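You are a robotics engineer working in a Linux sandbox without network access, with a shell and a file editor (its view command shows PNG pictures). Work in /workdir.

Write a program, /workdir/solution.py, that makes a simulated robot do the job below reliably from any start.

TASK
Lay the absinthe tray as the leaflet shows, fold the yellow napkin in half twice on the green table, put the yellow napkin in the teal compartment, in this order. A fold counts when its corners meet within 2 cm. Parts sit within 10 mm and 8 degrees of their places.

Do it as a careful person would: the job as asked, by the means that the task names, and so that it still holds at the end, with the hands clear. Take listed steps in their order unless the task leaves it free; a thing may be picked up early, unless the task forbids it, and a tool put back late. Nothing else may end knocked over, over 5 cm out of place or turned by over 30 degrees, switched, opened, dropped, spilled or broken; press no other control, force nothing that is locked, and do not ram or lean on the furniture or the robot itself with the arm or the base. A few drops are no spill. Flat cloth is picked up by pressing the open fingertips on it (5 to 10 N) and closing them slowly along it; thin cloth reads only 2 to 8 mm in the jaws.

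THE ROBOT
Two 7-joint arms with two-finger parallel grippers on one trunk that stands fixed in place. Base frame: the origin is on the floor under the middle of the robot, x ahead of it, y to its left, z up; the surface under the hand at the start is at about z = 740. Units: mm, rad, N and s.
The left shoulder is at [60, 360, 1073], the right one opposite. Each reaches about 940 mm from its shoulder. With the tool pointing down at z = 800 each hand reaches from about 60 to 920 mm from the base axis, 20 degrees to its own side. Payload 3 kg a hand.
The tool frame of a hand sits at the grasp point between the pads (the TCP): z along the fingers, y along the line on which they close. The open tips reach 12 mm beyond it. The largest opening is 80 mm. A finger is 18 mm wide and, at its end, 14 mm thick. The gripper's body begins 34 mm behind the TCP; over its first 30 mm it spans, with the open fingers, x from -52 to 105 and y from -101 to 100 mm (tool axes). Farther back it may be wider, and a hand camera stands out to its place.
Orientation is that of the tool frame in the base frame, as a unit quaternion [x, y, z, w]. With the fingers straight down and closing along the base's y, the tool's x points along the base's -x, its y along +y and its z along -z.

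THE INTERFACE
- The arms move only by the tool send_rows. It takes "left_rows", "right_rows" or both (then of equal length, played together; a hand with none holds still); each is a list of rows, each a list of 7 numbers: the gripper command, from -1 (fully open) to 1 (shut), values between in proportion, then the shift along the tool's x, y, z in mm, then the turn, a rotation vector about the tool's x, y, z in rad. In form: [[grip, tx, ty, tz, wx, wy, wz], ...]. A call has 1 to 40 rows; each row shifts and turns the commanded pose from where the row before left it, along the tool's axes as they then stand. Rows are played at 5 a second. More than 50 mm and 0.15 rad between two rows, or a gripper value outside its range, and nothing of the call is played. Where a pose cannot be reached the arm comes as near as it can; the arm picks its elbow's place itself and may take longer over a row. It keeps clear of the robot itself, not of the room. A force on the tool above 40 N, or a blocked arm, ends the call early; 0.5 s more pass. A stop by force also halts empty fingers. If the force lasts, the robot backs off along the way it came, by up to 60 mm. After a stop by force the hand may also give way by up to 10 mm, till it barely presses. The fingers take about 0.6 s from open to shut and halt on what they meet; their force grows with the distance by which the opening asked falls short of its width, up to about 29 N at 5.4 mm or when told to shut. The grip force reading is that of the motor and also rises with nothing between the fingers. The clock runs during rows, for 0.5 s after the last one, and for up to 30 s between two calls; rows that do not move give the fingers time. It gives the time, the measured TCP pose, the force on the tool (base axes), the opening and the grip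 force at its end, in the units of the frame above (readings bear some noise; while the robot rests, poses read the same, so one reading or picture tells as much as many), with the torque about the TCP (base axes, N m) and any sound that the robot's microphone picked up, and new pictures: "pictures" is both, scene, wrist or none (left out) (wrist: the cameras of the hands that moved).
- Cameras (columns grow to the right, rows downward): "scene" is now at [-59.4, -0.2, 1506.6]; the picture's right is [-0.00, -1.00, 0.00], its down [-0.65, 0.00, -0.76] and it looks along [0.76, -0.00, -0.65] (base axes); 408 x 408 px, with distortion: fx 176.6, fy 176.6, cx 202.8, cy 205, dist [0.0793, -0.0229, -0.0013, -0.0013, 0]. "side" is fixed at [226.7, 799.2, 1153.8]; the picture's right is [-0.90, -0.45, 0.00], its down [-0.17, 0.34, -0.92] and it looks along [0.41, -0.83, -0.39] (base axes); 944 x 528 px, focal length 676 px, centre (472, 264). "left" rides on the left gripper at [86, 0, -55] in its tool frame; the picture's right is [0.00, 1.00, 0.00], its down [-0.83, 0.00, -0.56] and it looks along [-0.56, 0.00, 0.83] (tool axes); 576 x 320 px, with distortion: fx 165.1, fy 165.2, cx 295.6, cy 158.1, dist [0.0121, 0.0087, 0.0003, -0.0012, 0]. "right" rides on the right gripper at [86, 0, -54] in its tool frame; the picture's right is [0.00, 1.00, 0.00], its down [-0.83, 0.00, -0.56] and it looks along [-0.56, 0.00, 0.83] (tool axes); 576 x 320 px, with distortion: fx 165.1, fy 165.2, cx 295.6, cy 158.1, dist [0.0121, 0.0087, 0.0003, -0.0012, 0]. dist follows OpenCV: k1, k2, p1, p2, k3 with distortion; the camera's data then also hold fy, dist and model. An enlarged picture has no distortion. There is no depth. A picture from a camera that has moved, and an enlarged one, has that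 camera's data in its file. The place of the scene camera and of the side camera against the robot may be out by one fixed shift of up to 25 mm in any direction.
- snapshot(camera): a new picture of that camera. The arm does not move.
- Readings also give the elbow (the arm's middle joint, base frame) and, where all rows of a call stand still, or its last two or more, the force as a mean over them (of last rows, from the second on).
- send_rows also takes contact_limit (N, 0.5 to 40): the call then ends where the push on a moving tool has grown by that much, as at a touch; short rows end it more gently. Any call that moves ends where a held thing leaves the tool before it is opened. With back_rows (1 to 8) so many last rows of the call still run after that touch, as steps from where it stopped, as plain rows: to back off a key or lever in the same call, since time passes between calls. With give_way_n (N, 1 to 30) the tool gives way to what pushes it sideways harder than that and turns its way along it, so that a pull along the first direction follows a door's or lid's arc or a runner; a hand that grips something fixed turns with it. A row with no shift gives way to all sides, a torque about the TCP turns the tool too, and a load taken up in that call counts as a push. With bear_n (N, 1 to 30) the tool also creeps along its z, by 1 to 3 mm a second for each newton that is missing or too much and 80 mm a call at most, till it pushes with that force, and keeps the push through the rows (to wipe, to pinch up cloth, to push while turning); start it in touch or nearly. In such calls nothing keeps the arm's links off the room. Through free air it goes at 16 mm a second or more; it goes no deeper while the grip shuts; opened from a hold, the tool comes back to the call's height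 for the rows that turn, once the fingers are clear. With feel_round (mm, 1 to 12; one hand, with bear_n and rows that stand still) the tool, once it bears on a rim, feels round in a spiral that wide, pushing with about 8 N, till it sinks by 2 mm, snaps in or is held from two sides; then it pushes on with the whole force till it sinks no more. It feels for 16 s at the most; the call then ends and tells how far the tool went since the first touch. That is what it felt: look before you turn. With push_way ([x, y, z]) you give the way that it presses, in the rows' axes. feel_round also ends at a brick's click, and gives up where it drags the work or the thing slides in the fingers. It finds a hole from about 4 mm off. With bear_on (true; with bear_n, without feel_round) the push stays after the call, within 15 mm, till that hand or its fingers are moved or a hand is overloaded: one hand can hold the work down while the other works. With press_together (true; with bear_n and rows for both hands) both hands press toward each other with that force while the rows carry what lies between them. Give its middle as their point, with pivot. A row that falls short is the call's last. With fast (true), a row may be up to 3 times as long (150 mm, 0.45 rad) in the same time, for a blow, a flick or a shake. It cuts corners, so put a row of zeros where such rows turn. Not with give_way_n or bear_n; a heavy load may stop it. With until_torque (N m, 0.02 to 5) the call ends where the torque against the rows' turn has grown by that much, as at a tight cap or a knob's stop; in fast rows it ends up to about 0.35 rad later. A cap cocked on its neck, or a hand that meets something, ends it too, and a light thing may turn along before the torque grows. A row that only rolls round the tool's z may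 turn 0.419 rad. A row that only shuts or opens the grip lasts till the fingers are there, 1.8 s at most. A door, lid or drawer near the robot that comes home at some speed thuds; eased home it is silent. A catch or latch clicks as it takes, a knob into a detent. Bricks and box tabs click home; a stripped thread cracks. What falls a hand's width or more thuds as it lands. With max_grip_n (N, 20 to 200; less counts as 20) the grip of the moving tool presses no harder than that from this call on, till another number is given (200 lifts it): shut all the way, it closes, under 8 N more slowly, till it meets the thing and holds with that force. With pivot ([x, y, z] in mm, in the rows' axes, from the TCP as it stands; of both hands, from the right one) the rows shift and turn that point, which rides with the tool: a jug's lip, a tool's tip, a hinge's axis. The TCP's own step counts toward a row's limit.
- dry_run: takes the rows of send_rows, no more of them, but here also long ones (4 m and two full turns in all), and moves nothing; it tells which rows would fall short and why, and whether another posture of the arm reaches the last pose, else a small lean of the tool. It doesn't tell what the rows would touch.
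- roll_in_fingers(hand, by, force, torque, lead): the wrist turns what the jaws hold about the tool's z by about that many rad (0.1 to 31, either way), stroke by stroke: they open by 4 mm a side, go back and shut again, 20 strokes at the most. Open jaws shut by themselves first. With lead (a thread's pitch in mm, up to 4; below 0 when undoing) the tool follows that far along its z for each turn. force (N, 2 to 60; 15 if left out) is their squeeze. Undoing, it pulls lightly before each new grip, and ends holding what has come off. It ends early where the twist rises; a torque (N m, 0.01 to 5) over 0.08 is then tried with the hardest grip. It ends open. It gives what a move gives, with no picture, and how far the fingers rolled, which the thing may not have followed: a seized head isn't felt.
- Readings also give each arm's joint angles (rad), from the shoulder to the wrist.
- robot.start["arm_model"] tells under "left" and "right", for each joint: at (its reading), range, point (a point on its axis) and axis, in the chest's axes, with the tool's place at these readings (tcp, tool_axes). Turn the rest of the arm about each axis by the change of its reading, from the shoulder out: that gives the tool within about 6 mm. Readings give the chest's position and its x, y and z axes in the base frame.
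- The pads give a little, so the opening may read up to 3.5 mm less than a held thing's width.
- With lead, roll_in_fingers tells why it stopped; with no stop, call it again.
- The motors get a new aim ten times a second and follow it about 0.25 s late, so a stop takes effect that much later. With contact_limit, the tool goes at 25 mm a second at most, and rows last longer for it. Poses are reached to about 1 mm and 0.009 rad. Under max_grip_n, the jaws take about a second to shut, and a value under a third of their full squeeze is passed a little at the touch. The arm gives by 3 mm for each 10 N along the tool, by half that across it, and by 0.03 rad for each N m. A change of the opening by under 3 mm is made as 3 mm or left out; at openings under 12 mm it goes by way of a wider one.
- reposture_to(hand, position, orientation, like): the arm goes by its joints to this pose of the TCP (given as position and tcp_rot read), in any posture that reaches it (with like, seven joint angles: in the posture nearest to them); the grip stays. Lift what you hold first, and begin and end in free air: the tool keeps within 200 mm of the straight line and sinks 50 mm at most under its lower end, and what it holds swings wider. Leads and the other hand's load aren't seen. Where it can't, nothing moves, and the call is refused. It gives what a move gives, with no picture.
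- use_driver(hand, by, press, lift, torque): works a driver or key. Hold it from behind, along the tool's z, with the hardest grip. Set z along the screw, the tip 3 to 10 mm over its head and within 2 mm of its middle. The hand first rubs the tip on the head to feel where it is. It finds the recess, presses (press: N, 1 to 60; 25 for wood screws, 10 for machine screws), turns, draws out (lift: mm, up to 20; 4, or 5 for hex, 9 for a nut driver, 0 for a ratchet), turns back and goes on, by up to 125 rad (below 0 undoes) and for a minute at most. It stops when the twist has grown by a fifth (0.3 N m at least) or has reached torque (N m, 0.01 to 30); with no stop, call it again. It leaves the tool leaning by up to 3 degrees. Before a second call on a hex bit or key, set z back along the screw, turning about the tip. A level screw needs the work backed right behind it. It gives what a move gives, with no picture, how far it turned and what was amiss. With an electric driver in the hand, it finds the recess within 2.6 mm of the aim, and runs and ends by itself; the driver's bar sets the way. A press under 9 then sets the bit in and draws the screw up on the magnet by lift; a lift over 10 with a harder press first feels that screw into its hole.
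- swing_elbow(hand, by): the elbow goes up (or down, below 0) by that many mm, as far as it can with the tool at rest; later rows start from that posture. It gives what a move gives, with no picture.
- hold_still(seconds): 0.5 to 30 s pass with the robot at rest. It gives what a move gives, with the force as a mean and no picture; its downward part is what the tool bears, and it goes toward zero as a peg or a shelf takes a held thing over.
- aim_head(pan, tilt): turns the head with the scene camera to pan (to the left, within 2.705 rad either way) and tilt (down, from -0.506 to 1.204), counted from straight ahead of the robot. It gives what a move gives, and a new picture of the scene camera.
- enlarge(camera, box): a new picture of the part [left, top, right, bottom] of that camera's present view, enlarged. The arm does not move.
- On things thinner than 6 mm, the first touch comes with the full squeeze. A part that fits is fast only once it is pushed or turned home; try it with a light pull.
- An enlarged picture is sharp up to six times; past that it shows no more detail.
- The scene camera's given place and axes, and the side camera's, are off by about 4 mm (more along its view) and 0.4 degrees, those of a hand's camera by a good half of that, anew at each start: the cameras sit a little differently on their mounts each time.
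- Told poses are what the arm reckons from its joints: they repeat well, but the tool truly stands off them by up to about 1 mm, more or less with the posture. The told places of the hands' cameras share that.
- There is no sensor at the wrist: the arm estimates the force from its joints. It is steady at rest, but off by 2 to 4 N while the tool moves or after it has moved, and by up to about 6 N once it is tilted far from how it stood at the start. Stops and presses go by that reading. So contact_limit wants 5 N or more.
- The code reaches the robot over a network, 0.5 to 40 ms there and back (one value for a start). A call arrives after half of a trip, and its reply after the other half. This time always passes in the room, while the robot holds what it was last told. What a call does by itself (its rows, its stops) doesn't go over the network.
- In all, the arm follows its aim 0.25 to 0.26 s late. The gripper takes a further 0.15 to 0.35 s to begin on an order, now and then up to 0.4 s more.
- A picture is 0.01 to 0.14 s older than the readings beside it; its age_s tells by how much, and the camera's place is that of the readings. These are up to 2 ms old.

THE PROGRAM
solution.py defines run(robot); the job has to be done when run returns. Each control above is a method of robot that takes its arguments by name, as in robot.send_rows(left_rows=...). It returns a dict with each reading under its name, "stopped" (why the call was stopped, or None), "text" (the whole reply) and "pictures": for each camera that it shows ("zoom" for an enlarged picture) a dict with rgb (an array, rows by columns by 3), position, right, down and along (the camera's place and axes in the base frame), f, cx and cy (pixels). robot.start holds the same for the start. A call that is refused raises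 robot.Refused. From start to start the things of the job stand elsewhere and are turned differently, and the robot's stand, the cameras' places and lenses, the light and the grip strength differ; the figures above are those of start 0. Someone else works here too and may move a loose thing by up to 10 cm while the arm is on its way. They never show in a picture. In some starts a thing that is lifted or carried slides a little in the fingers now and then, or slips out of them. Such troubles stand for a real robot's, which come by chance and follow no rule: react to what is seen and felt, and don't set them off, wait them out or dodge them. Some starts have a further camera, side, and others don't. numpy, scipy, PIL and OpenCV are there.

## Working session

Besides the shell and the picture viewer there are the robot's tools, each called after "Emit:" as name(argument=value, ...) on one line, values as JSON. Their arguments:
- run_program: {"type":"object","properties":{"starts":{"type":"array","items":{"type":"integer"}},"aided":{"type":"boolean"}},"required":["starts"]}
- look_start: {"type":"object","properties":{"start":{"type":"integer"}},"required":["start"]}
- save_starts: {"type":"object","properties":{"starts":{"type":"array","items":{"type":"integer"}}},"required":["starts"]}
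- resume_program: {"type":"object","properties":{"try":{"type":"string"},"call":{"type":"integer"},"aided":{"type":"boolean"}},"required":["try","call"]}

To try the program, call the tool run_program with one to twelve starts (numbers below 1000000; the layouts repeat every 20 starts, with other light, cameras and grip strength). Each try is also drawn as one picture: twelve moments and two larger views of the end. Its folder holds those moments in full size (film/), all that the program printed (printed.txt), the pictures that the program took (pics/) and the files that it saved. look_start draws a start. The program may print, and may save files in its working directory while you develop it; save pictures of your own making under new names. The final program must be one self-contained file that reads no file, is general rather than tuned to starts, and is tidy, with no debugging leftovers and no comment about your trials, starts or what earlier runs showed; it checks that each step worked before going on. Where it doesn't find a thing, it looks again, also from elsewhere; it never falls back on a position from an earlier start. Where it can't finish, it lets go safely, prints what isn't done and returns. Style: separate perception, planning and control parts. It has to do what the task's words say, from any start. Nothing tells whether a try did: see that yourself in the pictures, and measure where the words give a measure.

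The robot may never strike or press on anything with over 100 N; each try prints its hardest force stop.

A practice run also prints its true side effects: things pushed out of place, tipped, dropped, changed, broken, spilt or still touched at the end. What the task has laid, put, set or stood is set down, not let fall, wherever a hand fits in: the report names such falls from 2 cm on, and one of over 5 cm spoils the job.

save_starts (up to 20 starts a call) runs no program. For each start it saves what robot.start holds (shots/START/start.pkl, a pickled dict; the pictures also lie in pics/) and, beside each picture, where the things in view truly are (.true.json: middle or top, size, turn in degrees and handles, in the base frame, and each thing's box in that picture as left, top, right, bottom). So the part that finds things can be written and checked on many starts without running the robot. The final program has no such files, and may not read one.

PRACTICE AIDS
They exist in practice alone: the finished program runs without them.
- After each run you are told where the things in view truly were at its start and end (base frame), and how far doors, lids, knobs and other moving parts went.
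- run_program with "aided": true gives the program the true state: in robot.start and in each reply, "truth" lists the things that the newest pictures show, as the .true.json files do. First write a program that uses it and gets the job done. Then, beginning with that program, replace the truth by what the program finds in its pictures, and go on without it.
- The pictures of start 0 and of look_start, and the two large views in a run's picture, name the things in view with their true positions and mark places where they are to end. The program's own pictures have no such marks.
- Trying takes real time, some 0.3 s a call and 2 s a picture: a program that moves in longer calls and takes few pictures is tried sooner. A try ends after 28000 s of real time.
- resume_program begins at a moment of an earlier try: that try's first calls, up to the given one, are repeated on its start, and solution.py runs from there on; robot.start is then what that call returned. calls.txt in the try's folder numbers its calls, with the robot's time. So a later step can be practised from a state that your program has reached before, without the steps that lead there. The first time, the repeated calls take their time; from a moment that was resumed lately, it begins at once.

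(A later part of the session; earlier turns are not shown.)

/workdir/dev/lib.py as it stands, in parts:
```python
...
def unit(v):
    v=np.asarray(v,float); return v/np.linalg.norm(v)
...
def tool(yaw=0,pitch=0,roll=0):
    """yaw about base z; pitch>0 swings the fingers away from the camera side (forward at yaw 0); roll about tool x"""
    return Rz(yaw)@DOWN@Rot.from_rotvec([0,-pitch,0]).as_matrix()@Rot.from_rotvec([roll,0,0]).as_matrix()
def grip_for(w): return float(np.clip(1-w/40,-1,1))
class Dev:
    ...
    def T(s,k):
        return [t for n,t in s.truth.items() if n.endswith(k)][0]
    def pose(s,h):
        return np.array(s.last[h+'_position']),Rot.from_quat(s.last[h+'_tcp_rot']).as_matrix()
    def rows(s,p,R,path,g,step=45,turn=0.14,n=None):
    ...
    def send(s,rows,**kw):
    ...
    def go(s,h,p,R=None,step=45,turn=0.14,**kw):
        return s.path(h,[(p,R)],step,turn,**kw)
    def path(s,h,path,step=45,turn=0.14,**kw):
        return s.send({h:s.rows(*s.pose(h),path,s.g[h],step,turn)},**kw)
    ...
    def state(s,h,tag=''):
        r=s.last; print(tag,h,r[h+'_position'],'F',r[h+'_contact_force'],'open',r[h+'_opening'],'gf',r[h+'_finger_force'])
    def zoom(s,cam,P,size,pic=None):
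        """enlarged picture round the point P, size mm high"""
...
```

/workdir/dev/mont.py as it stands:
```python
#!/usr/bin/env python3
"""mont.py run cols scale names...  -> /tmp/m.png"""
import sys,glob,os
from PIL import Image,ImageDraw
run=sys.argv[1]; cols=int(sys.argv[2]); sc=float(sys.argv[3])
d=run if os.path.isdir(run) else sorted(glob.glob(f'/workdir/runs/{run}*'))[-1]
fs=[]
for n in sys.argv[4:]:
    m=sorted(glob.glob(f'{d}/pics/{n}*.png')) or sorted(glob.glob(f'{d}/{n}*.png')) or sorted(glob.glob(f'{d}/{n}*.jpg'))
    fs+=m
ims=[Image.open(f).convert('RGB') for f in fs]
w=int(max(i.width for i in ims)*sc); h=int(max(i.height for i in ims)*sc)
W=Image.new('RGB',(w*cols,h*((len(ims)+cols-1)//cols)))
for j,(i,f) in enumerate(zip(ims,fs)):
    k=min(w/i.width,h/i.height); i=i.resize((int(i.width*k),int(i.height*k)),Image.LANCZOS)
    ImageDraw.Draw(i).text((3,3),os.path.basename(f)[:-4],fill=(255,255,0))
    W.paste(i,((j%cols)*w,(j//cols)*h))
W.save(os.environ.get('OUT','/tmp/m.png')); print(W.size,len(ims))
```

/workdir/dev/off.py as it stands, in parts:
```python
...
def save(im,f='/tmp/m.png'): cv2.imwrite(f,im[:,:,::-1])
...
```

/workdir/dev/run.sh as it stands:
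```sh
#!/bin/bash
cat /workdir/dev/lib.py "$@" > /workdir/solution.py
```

View /tmp/m.png

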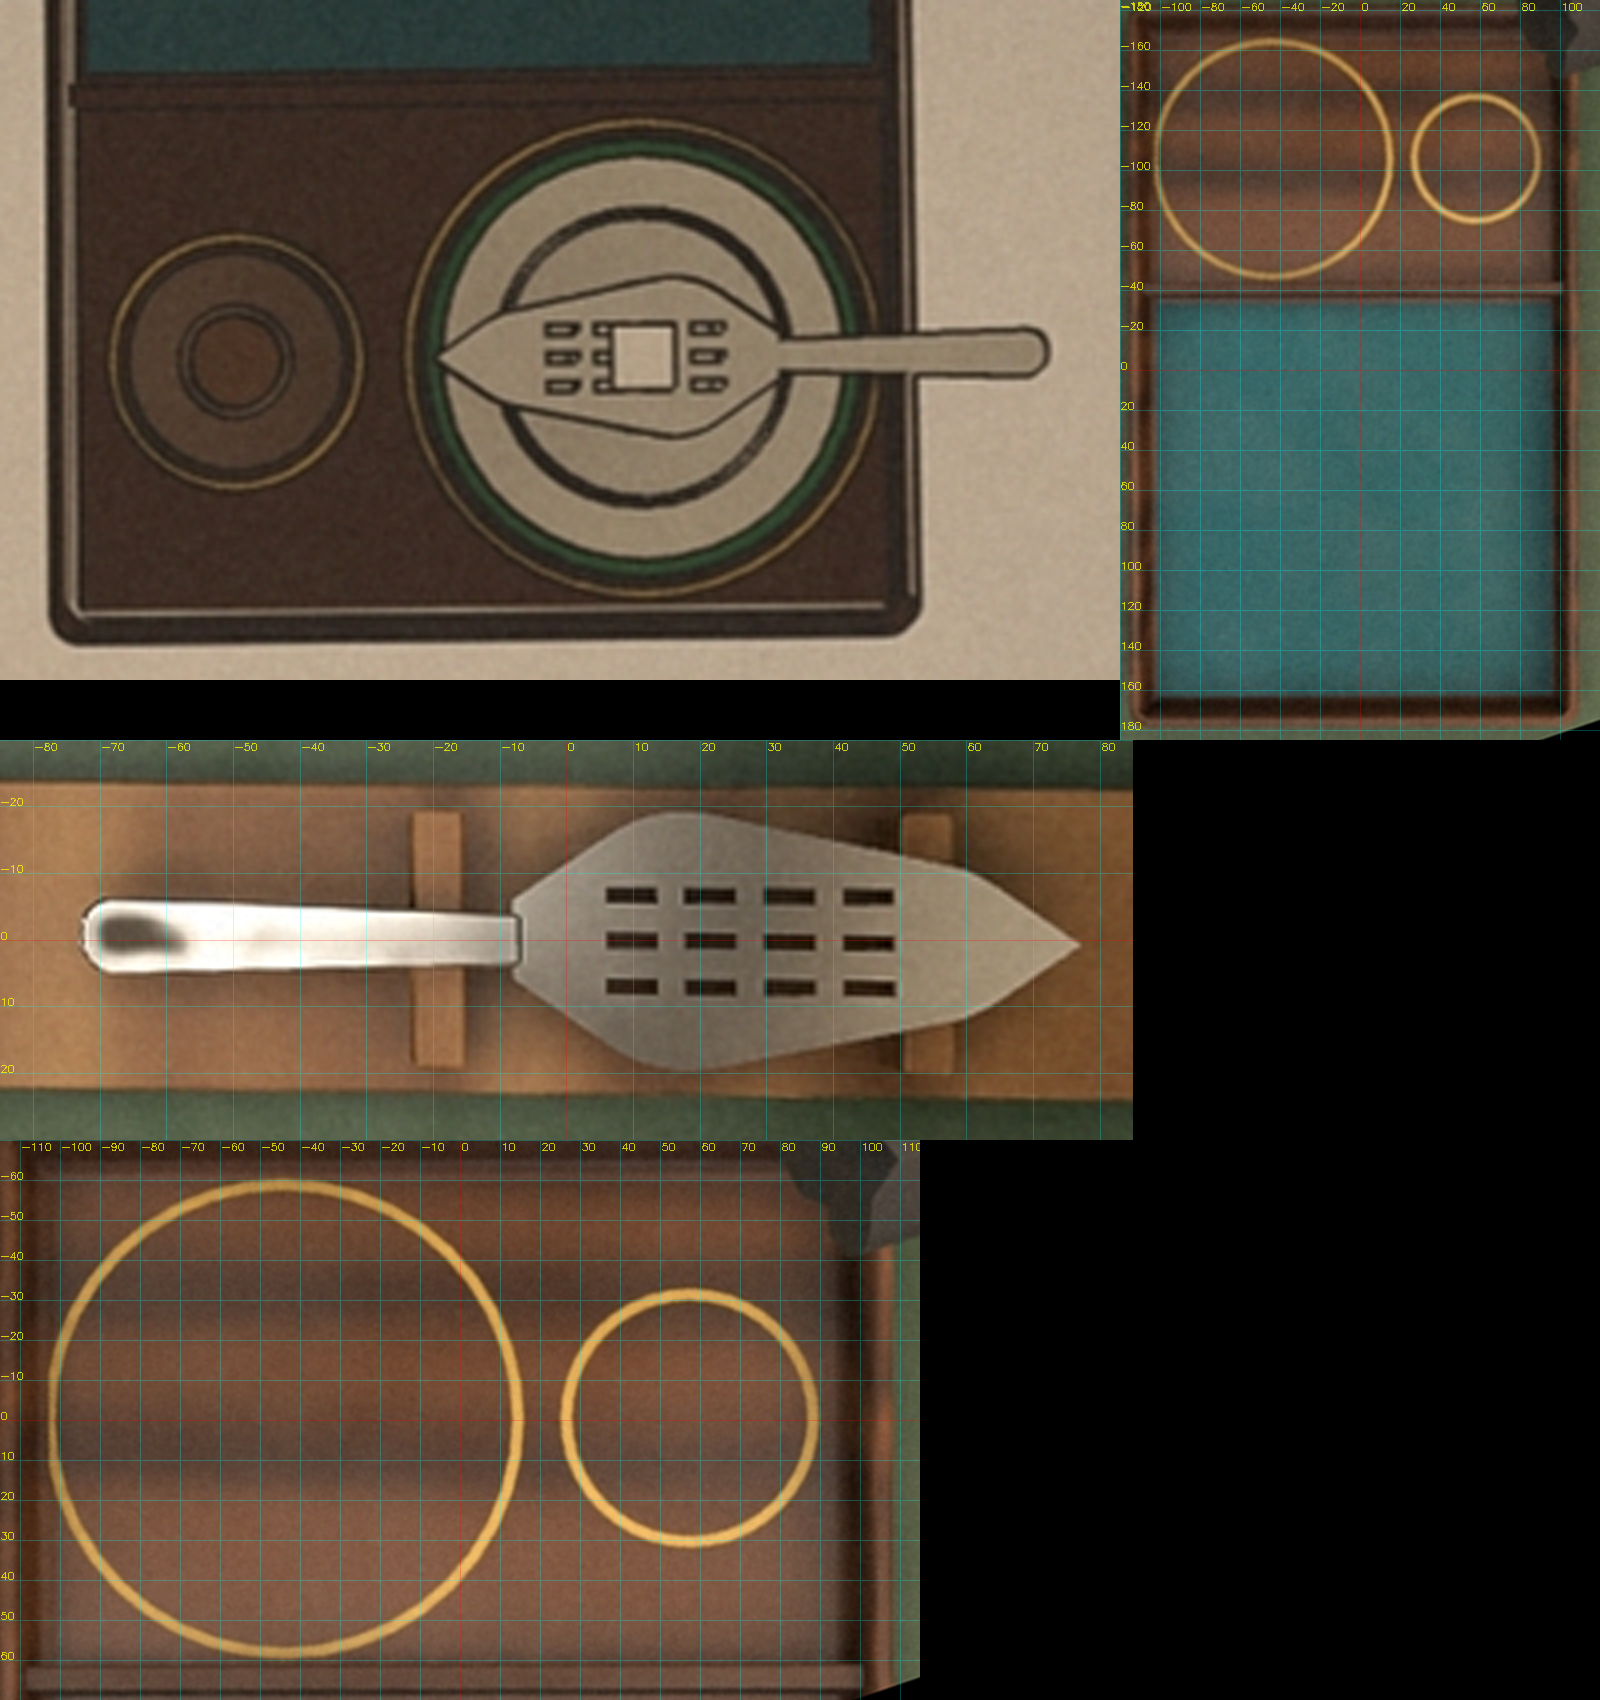

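```bash
cd /workdir/dev; cat >> lib.py <<'E'
    def both(s,paths,step=45,turn=0.14,**kw):
        """paths: hand -> list of (p,R), equal length, kept in step"""
        cur={h:s.pose(h) for h in paths}; rows={h:[] for h in paths}
        for i in range(len(next(iter(paths.values())))):
            n=max(len(s.rows(*cur[h],[paths[h][i]],s.g[h],step,turn)) for h in paths)
            for h in paths:
                rows[h]+=s.rows(*cur[h],[paths[h][i]],s.g[h],n=n)
                cur[h]=(np.asarray(paths[h][i][0],float),cur[h][1] if paths[h][i][1] is None else paths[h][i][1])
        return s.send(rows,**kw)
    def grips(s,hs,w,n=1,**kw):
        return s.send({h:[[float(g),0,0,0,0,0,0] for g in np.linspace(s.g[h],grip_for(w),n+1)[1:]] for h in hs},**kw)
    def still(s,hs,n,**kw):
        return s.send({h:[[s.g[h],0,0,0,0,0,0]]*n for h in hs},**kw)
    def nap(s,tag=''):
        t=s.T('napkin'); print(tag,'own',t['own_corners'],'open',t.get('lies_open'),'top',t.get('top_z')); return np.array(t['own_corners'])
E
cat > e2.py <<'E'
def run(robot):
    d=Dev(robot); t0=time.time(); H=('left','right')
    C=d.nap()  # NL NR FR FL
    NL,NR,FR,FL=C
    ex=unit((FL-NL)+(FR-NR)); ey=unit((FL-FR)+(NL-NR)); yaw=math.atan2(ex[1],ex[0])
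    up=np.array([0,0,1.])
    P={'left':FL-ex*14-ey*28,'right':FR-ex*14+ey*28}
    Q={'left':NL+ex*0-ey*28,'right':NR+ex*0+ey*28}
    R=tool(yaw)
    for h in H: d.g[h]=grip_for(30)
    d.both({h:[(P[h]+up*100+[-20,0,0],R),(P[h]+up*16,R)] for h in H})
    d.still(H,8,bear_n=7)
    for h in H: d.state(h,'press')
    d.zoom('side',P['left'],100)
    d.grips(H,0,12,bear_n=7); d.still(H,3)
    for h in H: d.state(h,'shut')
    d.zoom('side',P['left'],100); d.zoom('left',P['left'],60); d.nap('shut')
    d.both({h:[(P[h]+up*50-ex*10,R)] for h in H},step=10)
    for h in H: d.state(h,'lift')
    d.zoom('side',P['left'],150); d.zoom('left',P['left']+up*30,60); d.nap('lift')
    def arc(h,t):
        return (P[h]+(Q[h]-P[h])*(1-math.cos(t))/2+up*(20+110*math.sin(t)),tool(yaw,0.8*t/math.pi))
    d.both({h:[arc(h,t) for t in np.linspace(0.5,1.6,6)] for h in H},step=15)
    d.zoom('side',C.mean(0),330); d.nap('mid')
    d.both({h:[arc(h,t) for t in np.linspace(1.8,math.pi,8)] for h in H},step=15)
    for h in H: d.state(h,'end')
    d.zoom('side',C.mean(0),330); d.zoom('side',Q['left'],100);d.nap('end')
    d.grips(H,30,4); d.still(H,2)
    d.zoom('side',Q['left'],100); d.nap('open')
    d.both({h:[(d.pose(h)[0]+up*30-ex*30,None),(d.pose(h)[0]+up*200,tool(yaw))] for h in H},step=15,pictures='wrist')
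    d.zoom('side',C.mean(0),330); d.nap('gone')
    print(time.time()-t0)
E
./run.sh e2.py
```

```text
(no output)
```

Emit:
run_program(starts=[4], aided=true)

```text
start 4: the program ran to its end; ended at 30 s after 20 calls; force stops 0; side effects: none; picture: runs/004_start4/film.png
truly, at the start (base frame, mm): walnut serving tray middle [656.0, -367.0, 751.0], turned -104.0 degrees; corked water carafe middle [804.0, 340.0, 794.0], turned -155.0 degrees; green-rimmed saucer middle [481.0, 226.0, 749.0], turned 16.0 degrees; absinthe glass middle [694.0, 286.0, 803.0], turned -21.0 degrees; slotted spoon middle [551.0, 387.0, 760.0], turned 178.0 degrees; sugar cube middle [593.0, 309.0, 748.0], turned 170.0 degrees; yellow napkin middle [616.0, 4.0, 740.0], its own corners [[453.0, 154.0, 741.0], [466.0, -148.0, 741.0], [770.0, -140.0, 741.0], [756.0, 162.0, 741.0]], 100% lying open; green table top [770.0, 0.0, 740.0], turned -90.0 degrees; teal compartment top [592.0, -351.0, 746.0], turned -104.0 degrees; spoon rest middle [570.0, 386.0, 749.0], turned -92.0 degrees; leaflet middle [883.0, 65.0, 873.0], turned -88.0 degrees
truly, at the end (base frame, mm): walnut serving tray middle [656.0, -367.0, 751.0], turned -104.0 degrees; corked water carafe middle [804.0, 340.0, 794.0], turned -155.0 degrees; green-rimmed saucer middle [481.0, 226.0, 749.0], turned 16.0 degrees; absinthe glass middle [694.0, 286.0, 803.0], turned -21.0 degrees; slotted spoon middle [551.0, 387.0, 760.0], turned 178.0 degrees; sugar cube middle [593.0, 309.0, 748.0], turned 170.0 degrees; yellow napkin middle [617.0, 5.0, 740.0], its own corners [[455.0, 155.0, 741.0], [469.0, -148.0, 741.0], [770.0, -137.0, 741.0], [755.0, 160.0, 741.0]], 100% lying open; green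 table top [770.0, 0.0, 740.0], turned -90.0 degrees; teal compartment top [592.0, -351.0, 746.0], turned -104.0 degrees; spoon rest middle [570.0, 386.0, 749.0], turned -92.0 degrees; leaflet middle [883.0, 65.0, 873.0], turned -88.0 degrees
 own [[453.0, 154.0, 741.0], [466.0, -148.0, 741.0], [770.0, -140.0, 741.0], [756.0, 162.0, 741.0]] open 1.0 top 742.0
press left [743.6, 133.2, 753.5] F [-1.7, 1.2, 7.2] open 30.2 gf 0.0
press right [755.5, -112.5, 752.9] F [-0.9, -0.2, 7.0] open 30.1 gf 0.0
STOP stopped in row 10 (right hand): the held thing left the tool; the commanded pose is now the measured one
shut left [744.4, 133.9, 753.9] F [0.1, -0.4, 0.2] open 0.0 gf 25.4
shut right [755.9, -112.6, 753.2] F [0.0, 0.2, -0.5] open 0.0 gf 31.4
shut own [[455.0, 155.0, 741.0], [469.0, -148.0, 741.0], [770.0, -133.0, 740.0], [758.0, 153.0, 740.0]] open 1.0 top 741.0
lift left [732.8, 133.7, 790.5] F [0.5, -0.9, 0.1] open 0.0 gf 25.6
lift right [744.7, -112.6, 790.6] F [-0.2, 0.3, -1.2] open 0.0 gf 31.4
lift own [[455.0, 155.0, 741.0], [469.0, -148.0, 741.0], [770.0, -137.0, 741.0], [755.0, 160.0, 741.0]] open 1.0 top 742.0
mid own [[455.0, 155.0, 741.0], [469.0, -148.0, 741.0], [770.0, -137.0, 741.0], [755.0, 160.0, 741.0]] open 1.0 top 742.0
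end left [455.0, 126.8, 760.1] F [0.4, -2.4, 1.3] open 0.0 gf 25.7
end right [465.4, -120.5, 761.2] F [0.6, -1.9, 1.6] open 0.0 gf 32.2
end own [[455.0, 155.0, 741.0], [469.0, -148.0, 741.0], [770.0, -137.0, 741.0], [755.0, 160.0, 741.0]] open 1.0 top 742.0
open own [[455.0, 155.0, 741.0], [469.0, -148.0, 741.0], [770.0, -137.0, 741.0], [755.0, 160.0, 741.0]] open 1.0 top 742.0
gone own [[455.0, 155.0, 741.0], [469.0, -148.0, 741.0], [770.0, -137.0, 741.0], [755.0, 160.0, 741.0]] open 1.0 top 742.0
45.62188649177551
```

```bash
cd /workdir; dev/mont.py 004 3 0.6 00[1-9] 01 02 03
```

```text
(1698, 1264) 12
```

View /tmp/m.png

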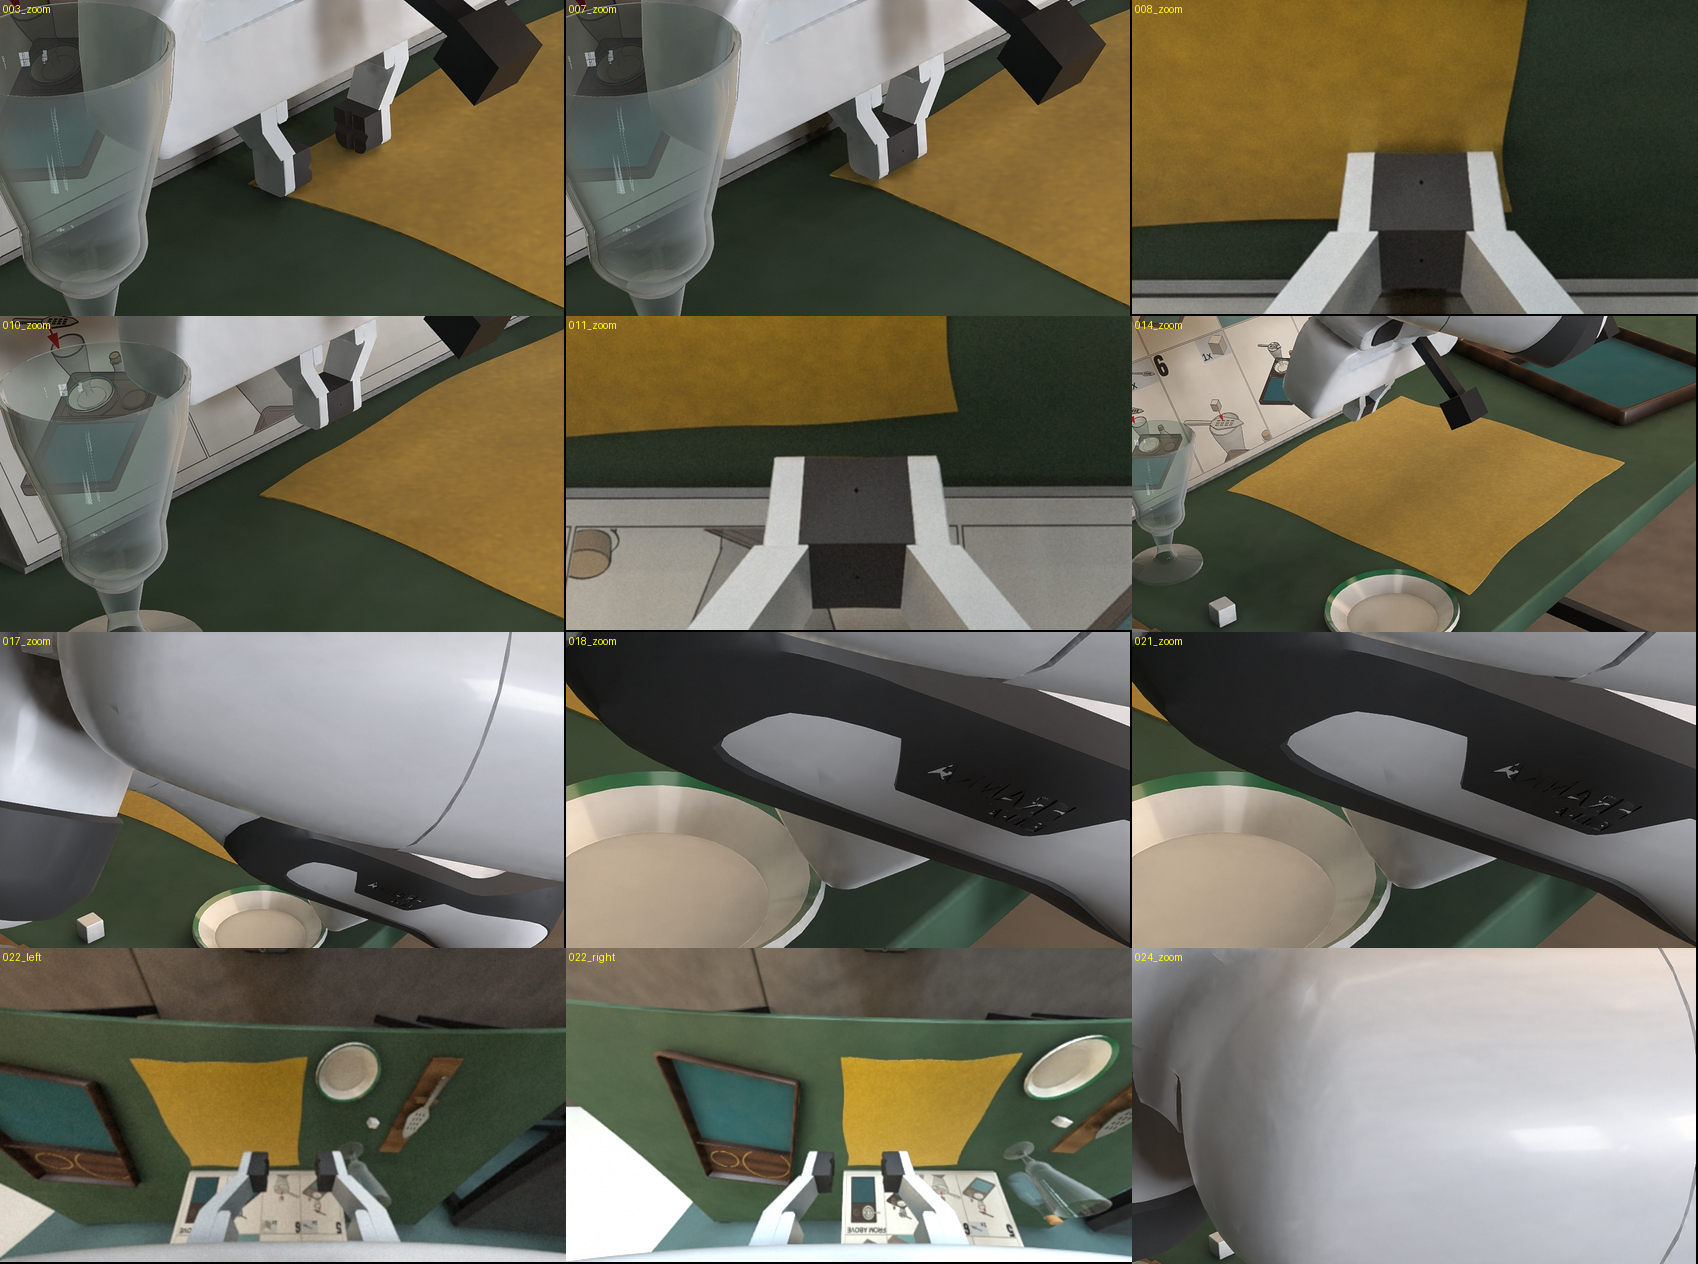

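```bash
cd /workdir/dev; cat > e3.py <<'E'
def run(robot):
    d=Dev(robot); t0=time.time(); h='right'; H=(h,)
    up=np.array([0,0,1.])
    d.go('left',[500,350,1100])
    # (opening, inward x, inward y, yaw offset, force)
    for w,ix,iy,yo,F in ((50,14,38,0,7),(79,14,50,0,7),(50,30,30,math.pi/4,7),(79,40,40,math.pi/4,7),(60,14,22,0,7),(60,30,30,-math.pi/4,7)):
        d.zoom('side',[600,50,740],330); C=d.nap('--- %s'%((w,ix,iy,yo,F),)); NL,NR,FR,FL=C
        ex=unit((FL-NL)+(FR-NR)); ey=unit((FL-FR)+(NL-NR)); yaw=math.atan2(ex[1],ex[0])
        P=NR+ex*ix+ey*iy; P[2]=741; R=tool(yaw-yo)
        d.g[h]=grip_for(w)
        d.path(h,[(P+up*80,R),(P+up*15,R)])
        d.still(H,5,bear_n=F); d.state(h,'press')
        r=d.grips(H,0,int(w/4),bear_n=F); d.state(h,'shut')
        d.g[h]=1; d.still(H,3); d.state(h,'shut2')
        d.zoom('side',P,100); d.nap('shut')
        d.go(h,P+up*60+ex*10+ey*10,step=10); d.state(h,'lift')
        d.zoom('side',P+up*20,150); d.nap('lift')
        d.go(h,P+up*20,step=10)
        d.grips(H,w,4)
        d.go(h,P+up*100,step=20)
    d.zoom('side',[600,50,740],330); d.nap()
    print(time.time()-t0)
E
./run.sh e3.py
```

```text
(no output)
```

Emit:
run_program(starts=[2], aided=true)

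```text
start 2: the program ran to its end; ended at 119 s after 68 calls; force stops 0; side effects: none; picture: runs/005_start2/film.png
truly, at the start (base frame, mm): walnut serving tray middle [623.0, -251.0, 751.0], turned 97.0 degrees; corked water carafe middle [813.0, 105.0, 794.0], turned 175.0 degrees; green-rimmed saucer middle [558.0, 295.0, 749.0], turned -115.0 degrees; absinthe glass middle [852.0, 414.0, 803.0], turned -180.0 degrees; slotted spoon middle [596.0, 458.0, 760.0], turned 175.0 degrees; sugar cube middle [695.0, 297.0, 748.0], turned 4.0 degrees; yellow napkin middle [616.0, 54.0, 740.0], its own corners [[453.0, 204.0, 741.0], [466.0, -98.0, 741.0], [770.0, -91.0, 741.0], [756.0, 212.0, 741.0]], 100% lying open; green table top [770.0, 50.0, 740.0], turned -90.0 degrees; teal compartment top [689.0, -243.0, 746.0], turned 97.0 degrees; spoon rest middle [615.0, 456.0, 749.0], turned -95.0 degrees
truly, at the end (base frame, mm): walnut serving tray middle [623.0, -251.0, 751.0], turned 97.0 degrees; corked water carafe middle [813.0, 105.0, 794.0], turned 175.0 degrees; green-rimmed saucer middle [558.0, 295.0, 749.0], turned -115.0 degrees; absinthe glass middle [852.0, 414.0, 803.0], turned -180.0 degrees; slotted spoon middle [596.0, 458.0, 760.0], turned 175.0 degrees; sugar cube middle [695.0, 297.0, 748.0], turned 4.0 degrees; yellow napkin middle [544.0, -22.0, 745.0], its own corners [[376.0, 16.0, 686.0], [518.0, -73.0, 741.0], [723.0, -115.0, 741.0], [605.0, 163.0, 741.0]], 77% lying open; green table top [770.0, 50.0, 740.0], turned -90.0 degrees; teal compartment top [689.0, -243.0, 746.0], turned 97.0 degrees; spoon rest middle [615.0, 456.0, 749.0], turned -95.0 degrees
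.0] open 2.4 gf 24.8
shut own [[407.0, 127.0, 741.0], [483.0, -104.0, 740.0], [755.0, -119.0, 741.0], [706.0, 179.0, 741.0]] open 0.96 top 759.0
lift right [499.9, -77.0, 799.0] F [-2.4, -0.2, -0.1] open 2.2 gf 25.3
lift own [[406.0, 126.0, 741.0], [495.0, -92.0, 768.0], [751.0, -120.0, 741.0], [705.0, 179.0, 741.0]] open 0.93 top 804.0
--- (79, 40, 40, 0.7853981633974483, 7) own [[406.0, 126.0, 741.0], [481.0, -117.0, 741.0], [754.0, -120.0, 741.0], [705.0, 179.0, 741.0]] open 0.98 top 763.0
press right [512.1, -74.2, 753.8] F [-1.4, 1.3, 6.4] open 79.1 gf 0.1
shut right [512.2, -74.0, 753.8] F [0.5, -2.0, 7.1] open 3.2 gf 8.3
shut2 right [512.2, -74.0, 753.8] F [0.3, -1.9, 7.1] open 3.2 gf 7.3
shut own [[382.0, 98.0, 735.0], [507.0, -89.0, 740.0], [739.0, -127.0, 741.0], [676.0, 159.0, 741.0]] open 0.85 top 775.0
lift right [519.2, -64.3, 798.0] F [-1.4, -0.6, 0.9] open 3.2 gf 7.8
lift own [[379.0, 92.0, 738.0], [513.0, -75.0, 766.0], [738.0, -127.0, 741.0], [675.0, 160.0, 741.0]] open 0.82 top 817.0
--- (60, 14, 22, 0, 7) own [[380.0, 94.0, 731.0], [515.0, -91.0, 741.0], [738.0, -127.0, 741.0], [674.0, 160.0, 741.0]] open 0.87 top 772.0
press right [520.8, -69.1, 754.4] F [-1.8, -0.9, 6.8] open 60.2 gf 1.0
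shut right [520.9, -68.3, 754.6] F [-1.6, -1.0, 7.2] open 2.2 gf 9.5
shut2 right [520.9, -68.3, 754.6] F [-1.5, -1.1, 7.1] open 2.2 gf 9.6
shut own [[374.0, 86.0, 723.0], [516.0, -69.0, 740.0], [727.0, -128.0, 741.0], [662.0, 166.0, 741.0]] open 0.86 top 772.0
lift right [526.0, -60.6, 798.8] F [-1.3, 0.0, 0.8] open 2.2 gf 8.8
lift own [[372.0, 79.0, 727.0], [508.0, -79.0, 744.0], [728.0, -128.0, 741.0], [661.0, 166.0, 741.0]] open 0.81 top 816.0
--- (60, 30, 30, -0.7853981633974483, 7) own [[376.0, 84.0, 719.0], [517.0, -81.0, 741.0], [733.0, -127.0, 741.0], [661.0, 166.0, 741.0]] open 0.87 top 779.0
press right [534.5, -50.4, 753.4] F [-1.7, -0.9, 7.4] open 60.2 gf 0.1
shut right [534.5, -50.4, 753.6] F [-1.2, 0.7, 7.3] open 1.6 gf 25.7
shut2 right [534.5, -50.4, 753.6] F [-1.3, 0.9, 7.5] open 1.6 gf 24.9
shut own [[372.0, -15.0, 708.0], [519.0, -84.0, 741.0], [719.0, -120.0, 741.0], [606.0, 157.0, 741.0]] open 0.73 top 783.0
lift right [540.0, -42.9, 798.5] F [-0.9, -0.8, 1.4] open 1.6 gf 24.5
lift own [[380.0, -29.0, 711.0], [518.0, -72.0, 741.0], [721.0, -119.0, 741.0], [605.0, 157.0, 741.0]] open 0.7 top 807.0
 own [[376.0, 16.0, 686.0], [518.0, -73.0, 741.0], [723.0, -115.0, 741.0], [605.0, 163.0, 741.0]] open 0.77 top 787.0
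346.95321464538574
```

```bash
cd /workdir; cat runs/005*/printed.txt | head -30; dev/mont.py 005 3 0.5 00[1-9] 01 02 03 04 05 06 07 08
```

```text
--- (50, 14, 38, 0, 7) own [[453.0, 204.0, 741.0], [466.0, -98.0, 741.0], [770.0, -91.0, 741.0], [756.0, 212.0, 741.0]] open 1.0 top 742.0
press right [478.7, -58.9, 753.7] F [-0.6, 0.3, 5.5] open 50.0 gf 0.1
shut right [479.1, -58.6, 753.7] F [-0.6, 0.6, 6.6] open 2.4 gf 9.8
shut2 right [479.1, -58.6, 753.7] F [-0.7, 0.6, 6.3] open 2.4 gf 10.4
shut own [[439.0, 181.0, 741.0], [466.0, -74.0, 740.0], [766.0, -96.0, 741.0], [742.0, 206.0, 741.0]] open 0.99 top 759.0
lift right [487.3, -50.4, 797.9] F [-1.8, 0.5, 0.6] open 2.4 gf 9.5
lift own [[439.0, 181.0, 741.0], [474.0, -56.0, 767.0], [764.0, -96.0, 741.0], [742.0, 206.0, 741.0]] open 0.95 top 803.0
--- (79, 14, 50, 0, 7) own [[439.0, 181.0, 741.0], [468.0, -108.0, 741.0], [768.0, -95.0, 741.0], [742.0, 206.0, 741.0]] open 1.0 top 752.0
press right [478.4, -57.2, 753.8] F [-0.5, -1.5, 7.5] open 79.1 gf 0.0
shut right [477.9, -57.0, 753.9] F [-0.1, 0.5, 6.5] open 3.0 gf 9.4
shut2 right [477.9, -57.0, 753.9] F [-0.3, 0.5, 6.6] open 3.0 gf 9.6
shut own [[419.0, 140.0, 741.0], [467.0, -73.0, 740.0], [764.0, -102.0, 741.0], [718.0, 196.0, 741.0]] open 0.91 top 759.0
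lift right [486.6, -47.9, 798.0] F [0.3, -0.6, 0.2] open 3.0 gf 9.3
lift own [[419.0, 140.0, 741.0], [476.0, -56.0, 768.0], [761.0, -103.0, 741.0], [718.0, 196.0, 741.0]] open 0.88 top 803.0
--- (50, 30, 30, 0.7853981633974483, 7) own [[419.0, 141.0, 741.0], [468.0, -121.0, 741.0], [768.0, -102.0, 741.0], [718.0, 196.0, 741.0]] open 1.0 top 758.0
press right [492.6, -87.5, 753.6] F [-2.0, -0.7, 6.9] open 50.2 gf 0.4
shut right [492.8, -87.4, 753.7] F [-0.2, 1.3, 5.1] open 2.4 gf 25.2
shut2 right [492.8, -87.4, 753.7] F [-0.1, 1.1, 5.0] open 2.4 gf 24.8
shut own [[407.0, 127.0, 741.0], [483.0, -104.0, 740.0], [755.0, -119.0, 741.0], [706.0, 179.0, 741.0]] open 0.96 top 759.0
lift right [499.9, -77.0, 799.0] F [-2.4, -0.2, -0.1] open 2.2 gf 25.3
lift own [[406.0, 126.0, 741.0], [495.0, -92.0, 768.0], [751.0, -120.0, 741.0], [705.0, 179.0, 741.0]] open 0.93 top 804.0
--- (79, 40, 40, 0.7853981633974483, 7) own [[406.0, 126.0, 741.0], [481.0, -117.0, 741.0], [754.0, -120.0, 741.0], [705.0, 179.0, 741.0]] open 0.98 top 763.0
press right [512.1, -74.2, 753.8] F [-1.4, 1.3, 6.4] open 79.1 gf 0.1
shut right [512.2, -74.0, 753.8] F [0.5, -2.0, 7.1] open 3.2 gf 8.3
shut2 right [512.2, -74.0, 753.8] F [0.3, -1.9, 7.1] open 3.2 gf 7.3
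shut own [[382.0, 98.0, 735.0], [507.0, -89.0, 740.0], [739.0, -127.0, 741.0], [676.0, 159.0, 741.0]] open 0.85 top 775.0
lift right [519.2, -64.3, 798.0] F [-1.4, -0.6, 0.9] open 3.2 gf 7.8
lift own [[379.0, 92.0, 738.0], [513.0, -75.0, 766.0], [738.0, -127.0, 741.0], [675.0, 160.0, 741.0]] open 0.82 top 817.0
--- (60, 14, 22, 0, 7) own [[380.0, 94.0, 731.0], [515.0, -91.0, 741.0], [738.0, -127.0, 741.0], [674.0, 160.0, 741.0]] open 0.87 top 772.0
press right [520.8, -69.1, 754.4] F [-1.8, -0.9, 6.8] open 60.2 gf 1.0
(1416, 1848) 19
```

View /tmp/m.png

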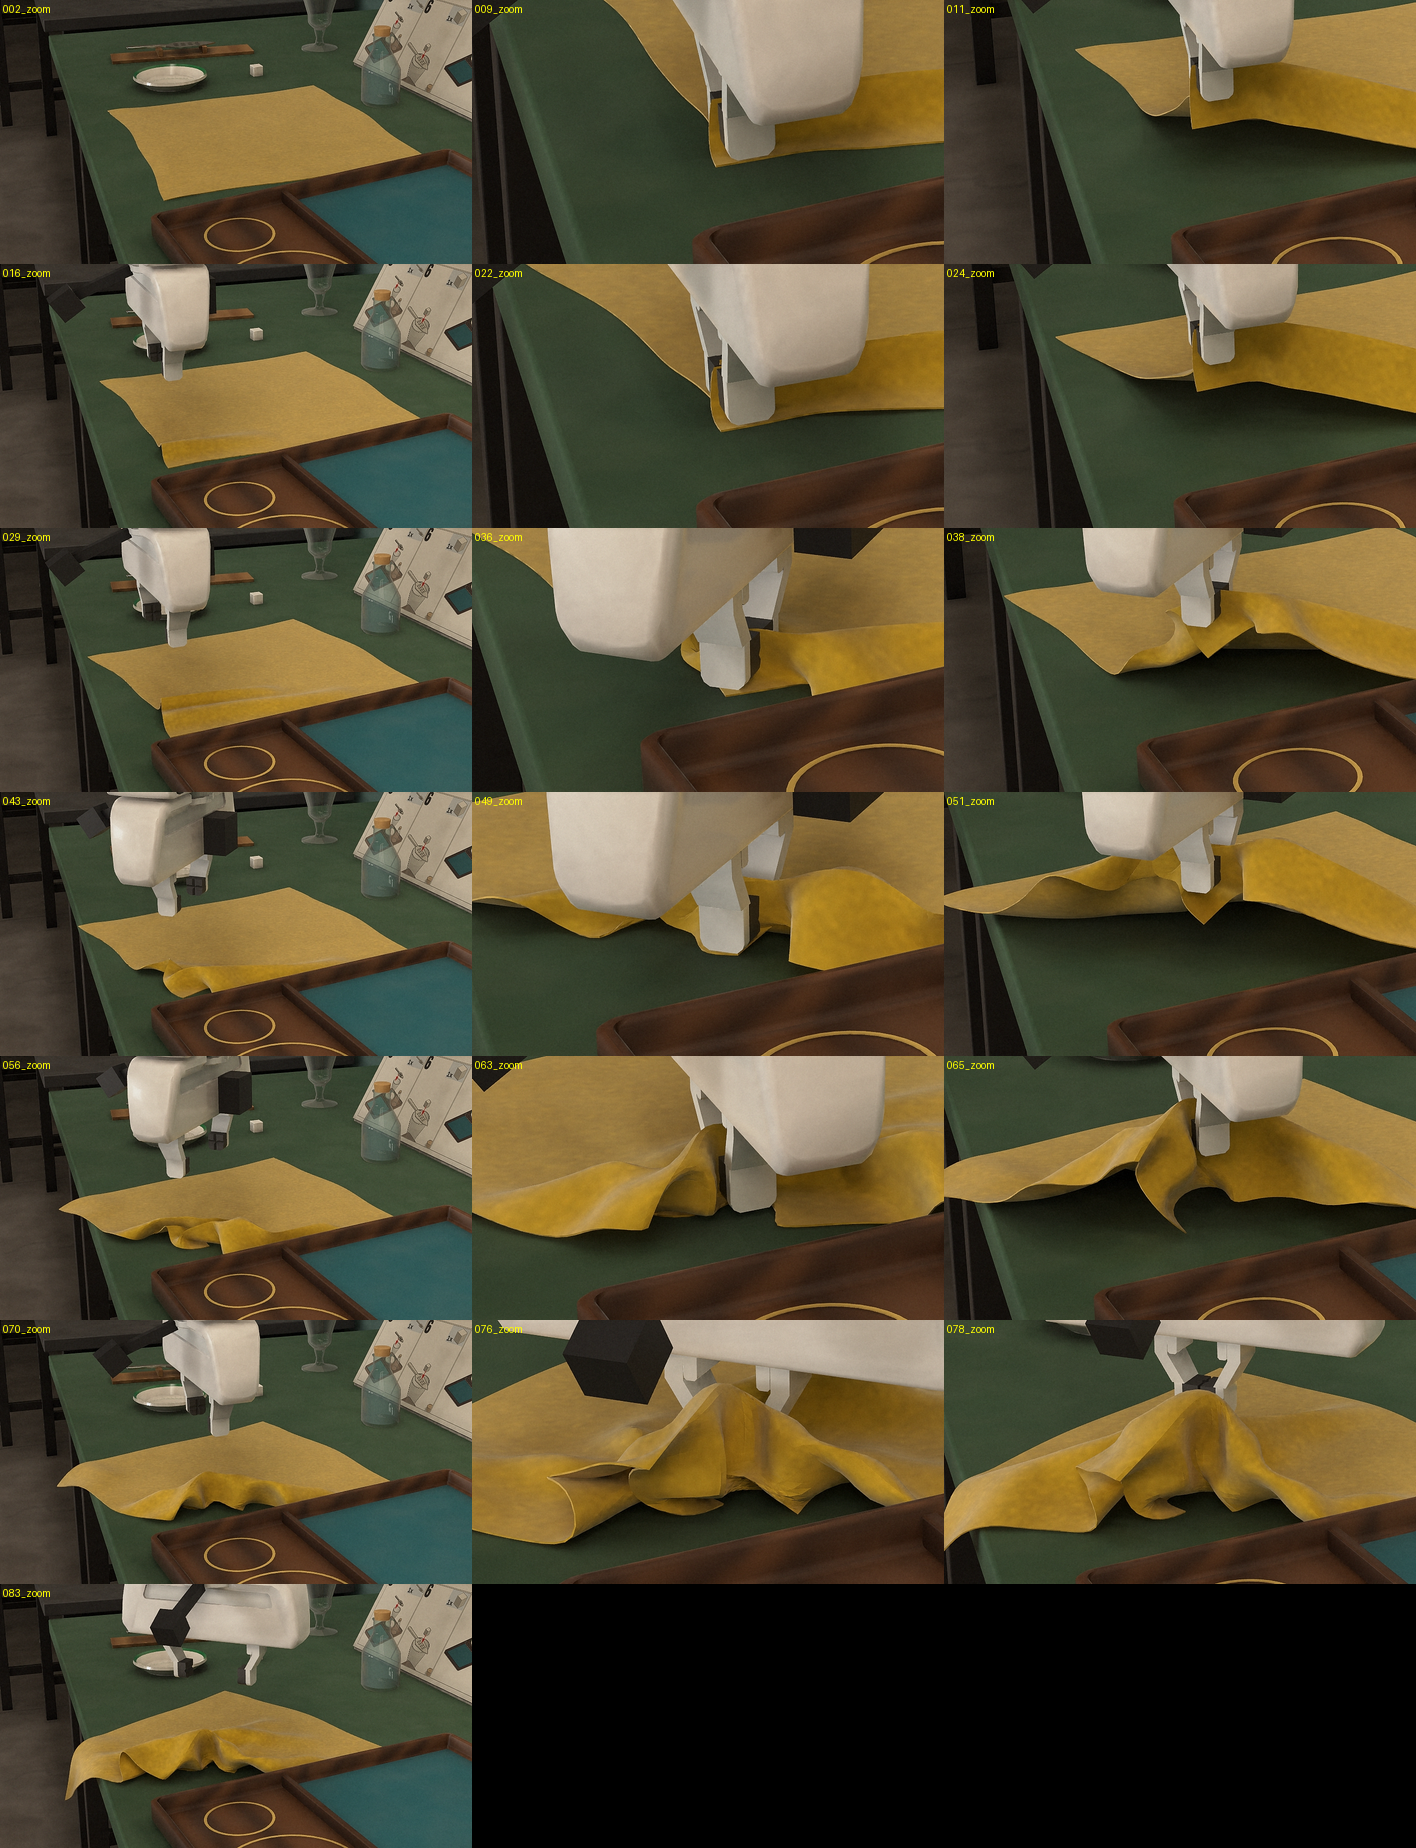

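```bash
cd /workdir; python3 -c "
from PIL import Image,ImageDraw
W=Image.new('RGB',(1887,1408))
for j,s in enumerate(range(8,20)):
    i=Image.open(f'/workdir/shots/{s}/pics/000_side.png').resize((629,352),Image.LANCZOS); ImageDraw.Draw(i).text((3,3),str(s),fill=(255,0,0),font_size=20)
    W.paste(i,((j%3)*629,(j//3)*352))
W.save('/tmp/m.png')
"
```

```text
(no output)
```

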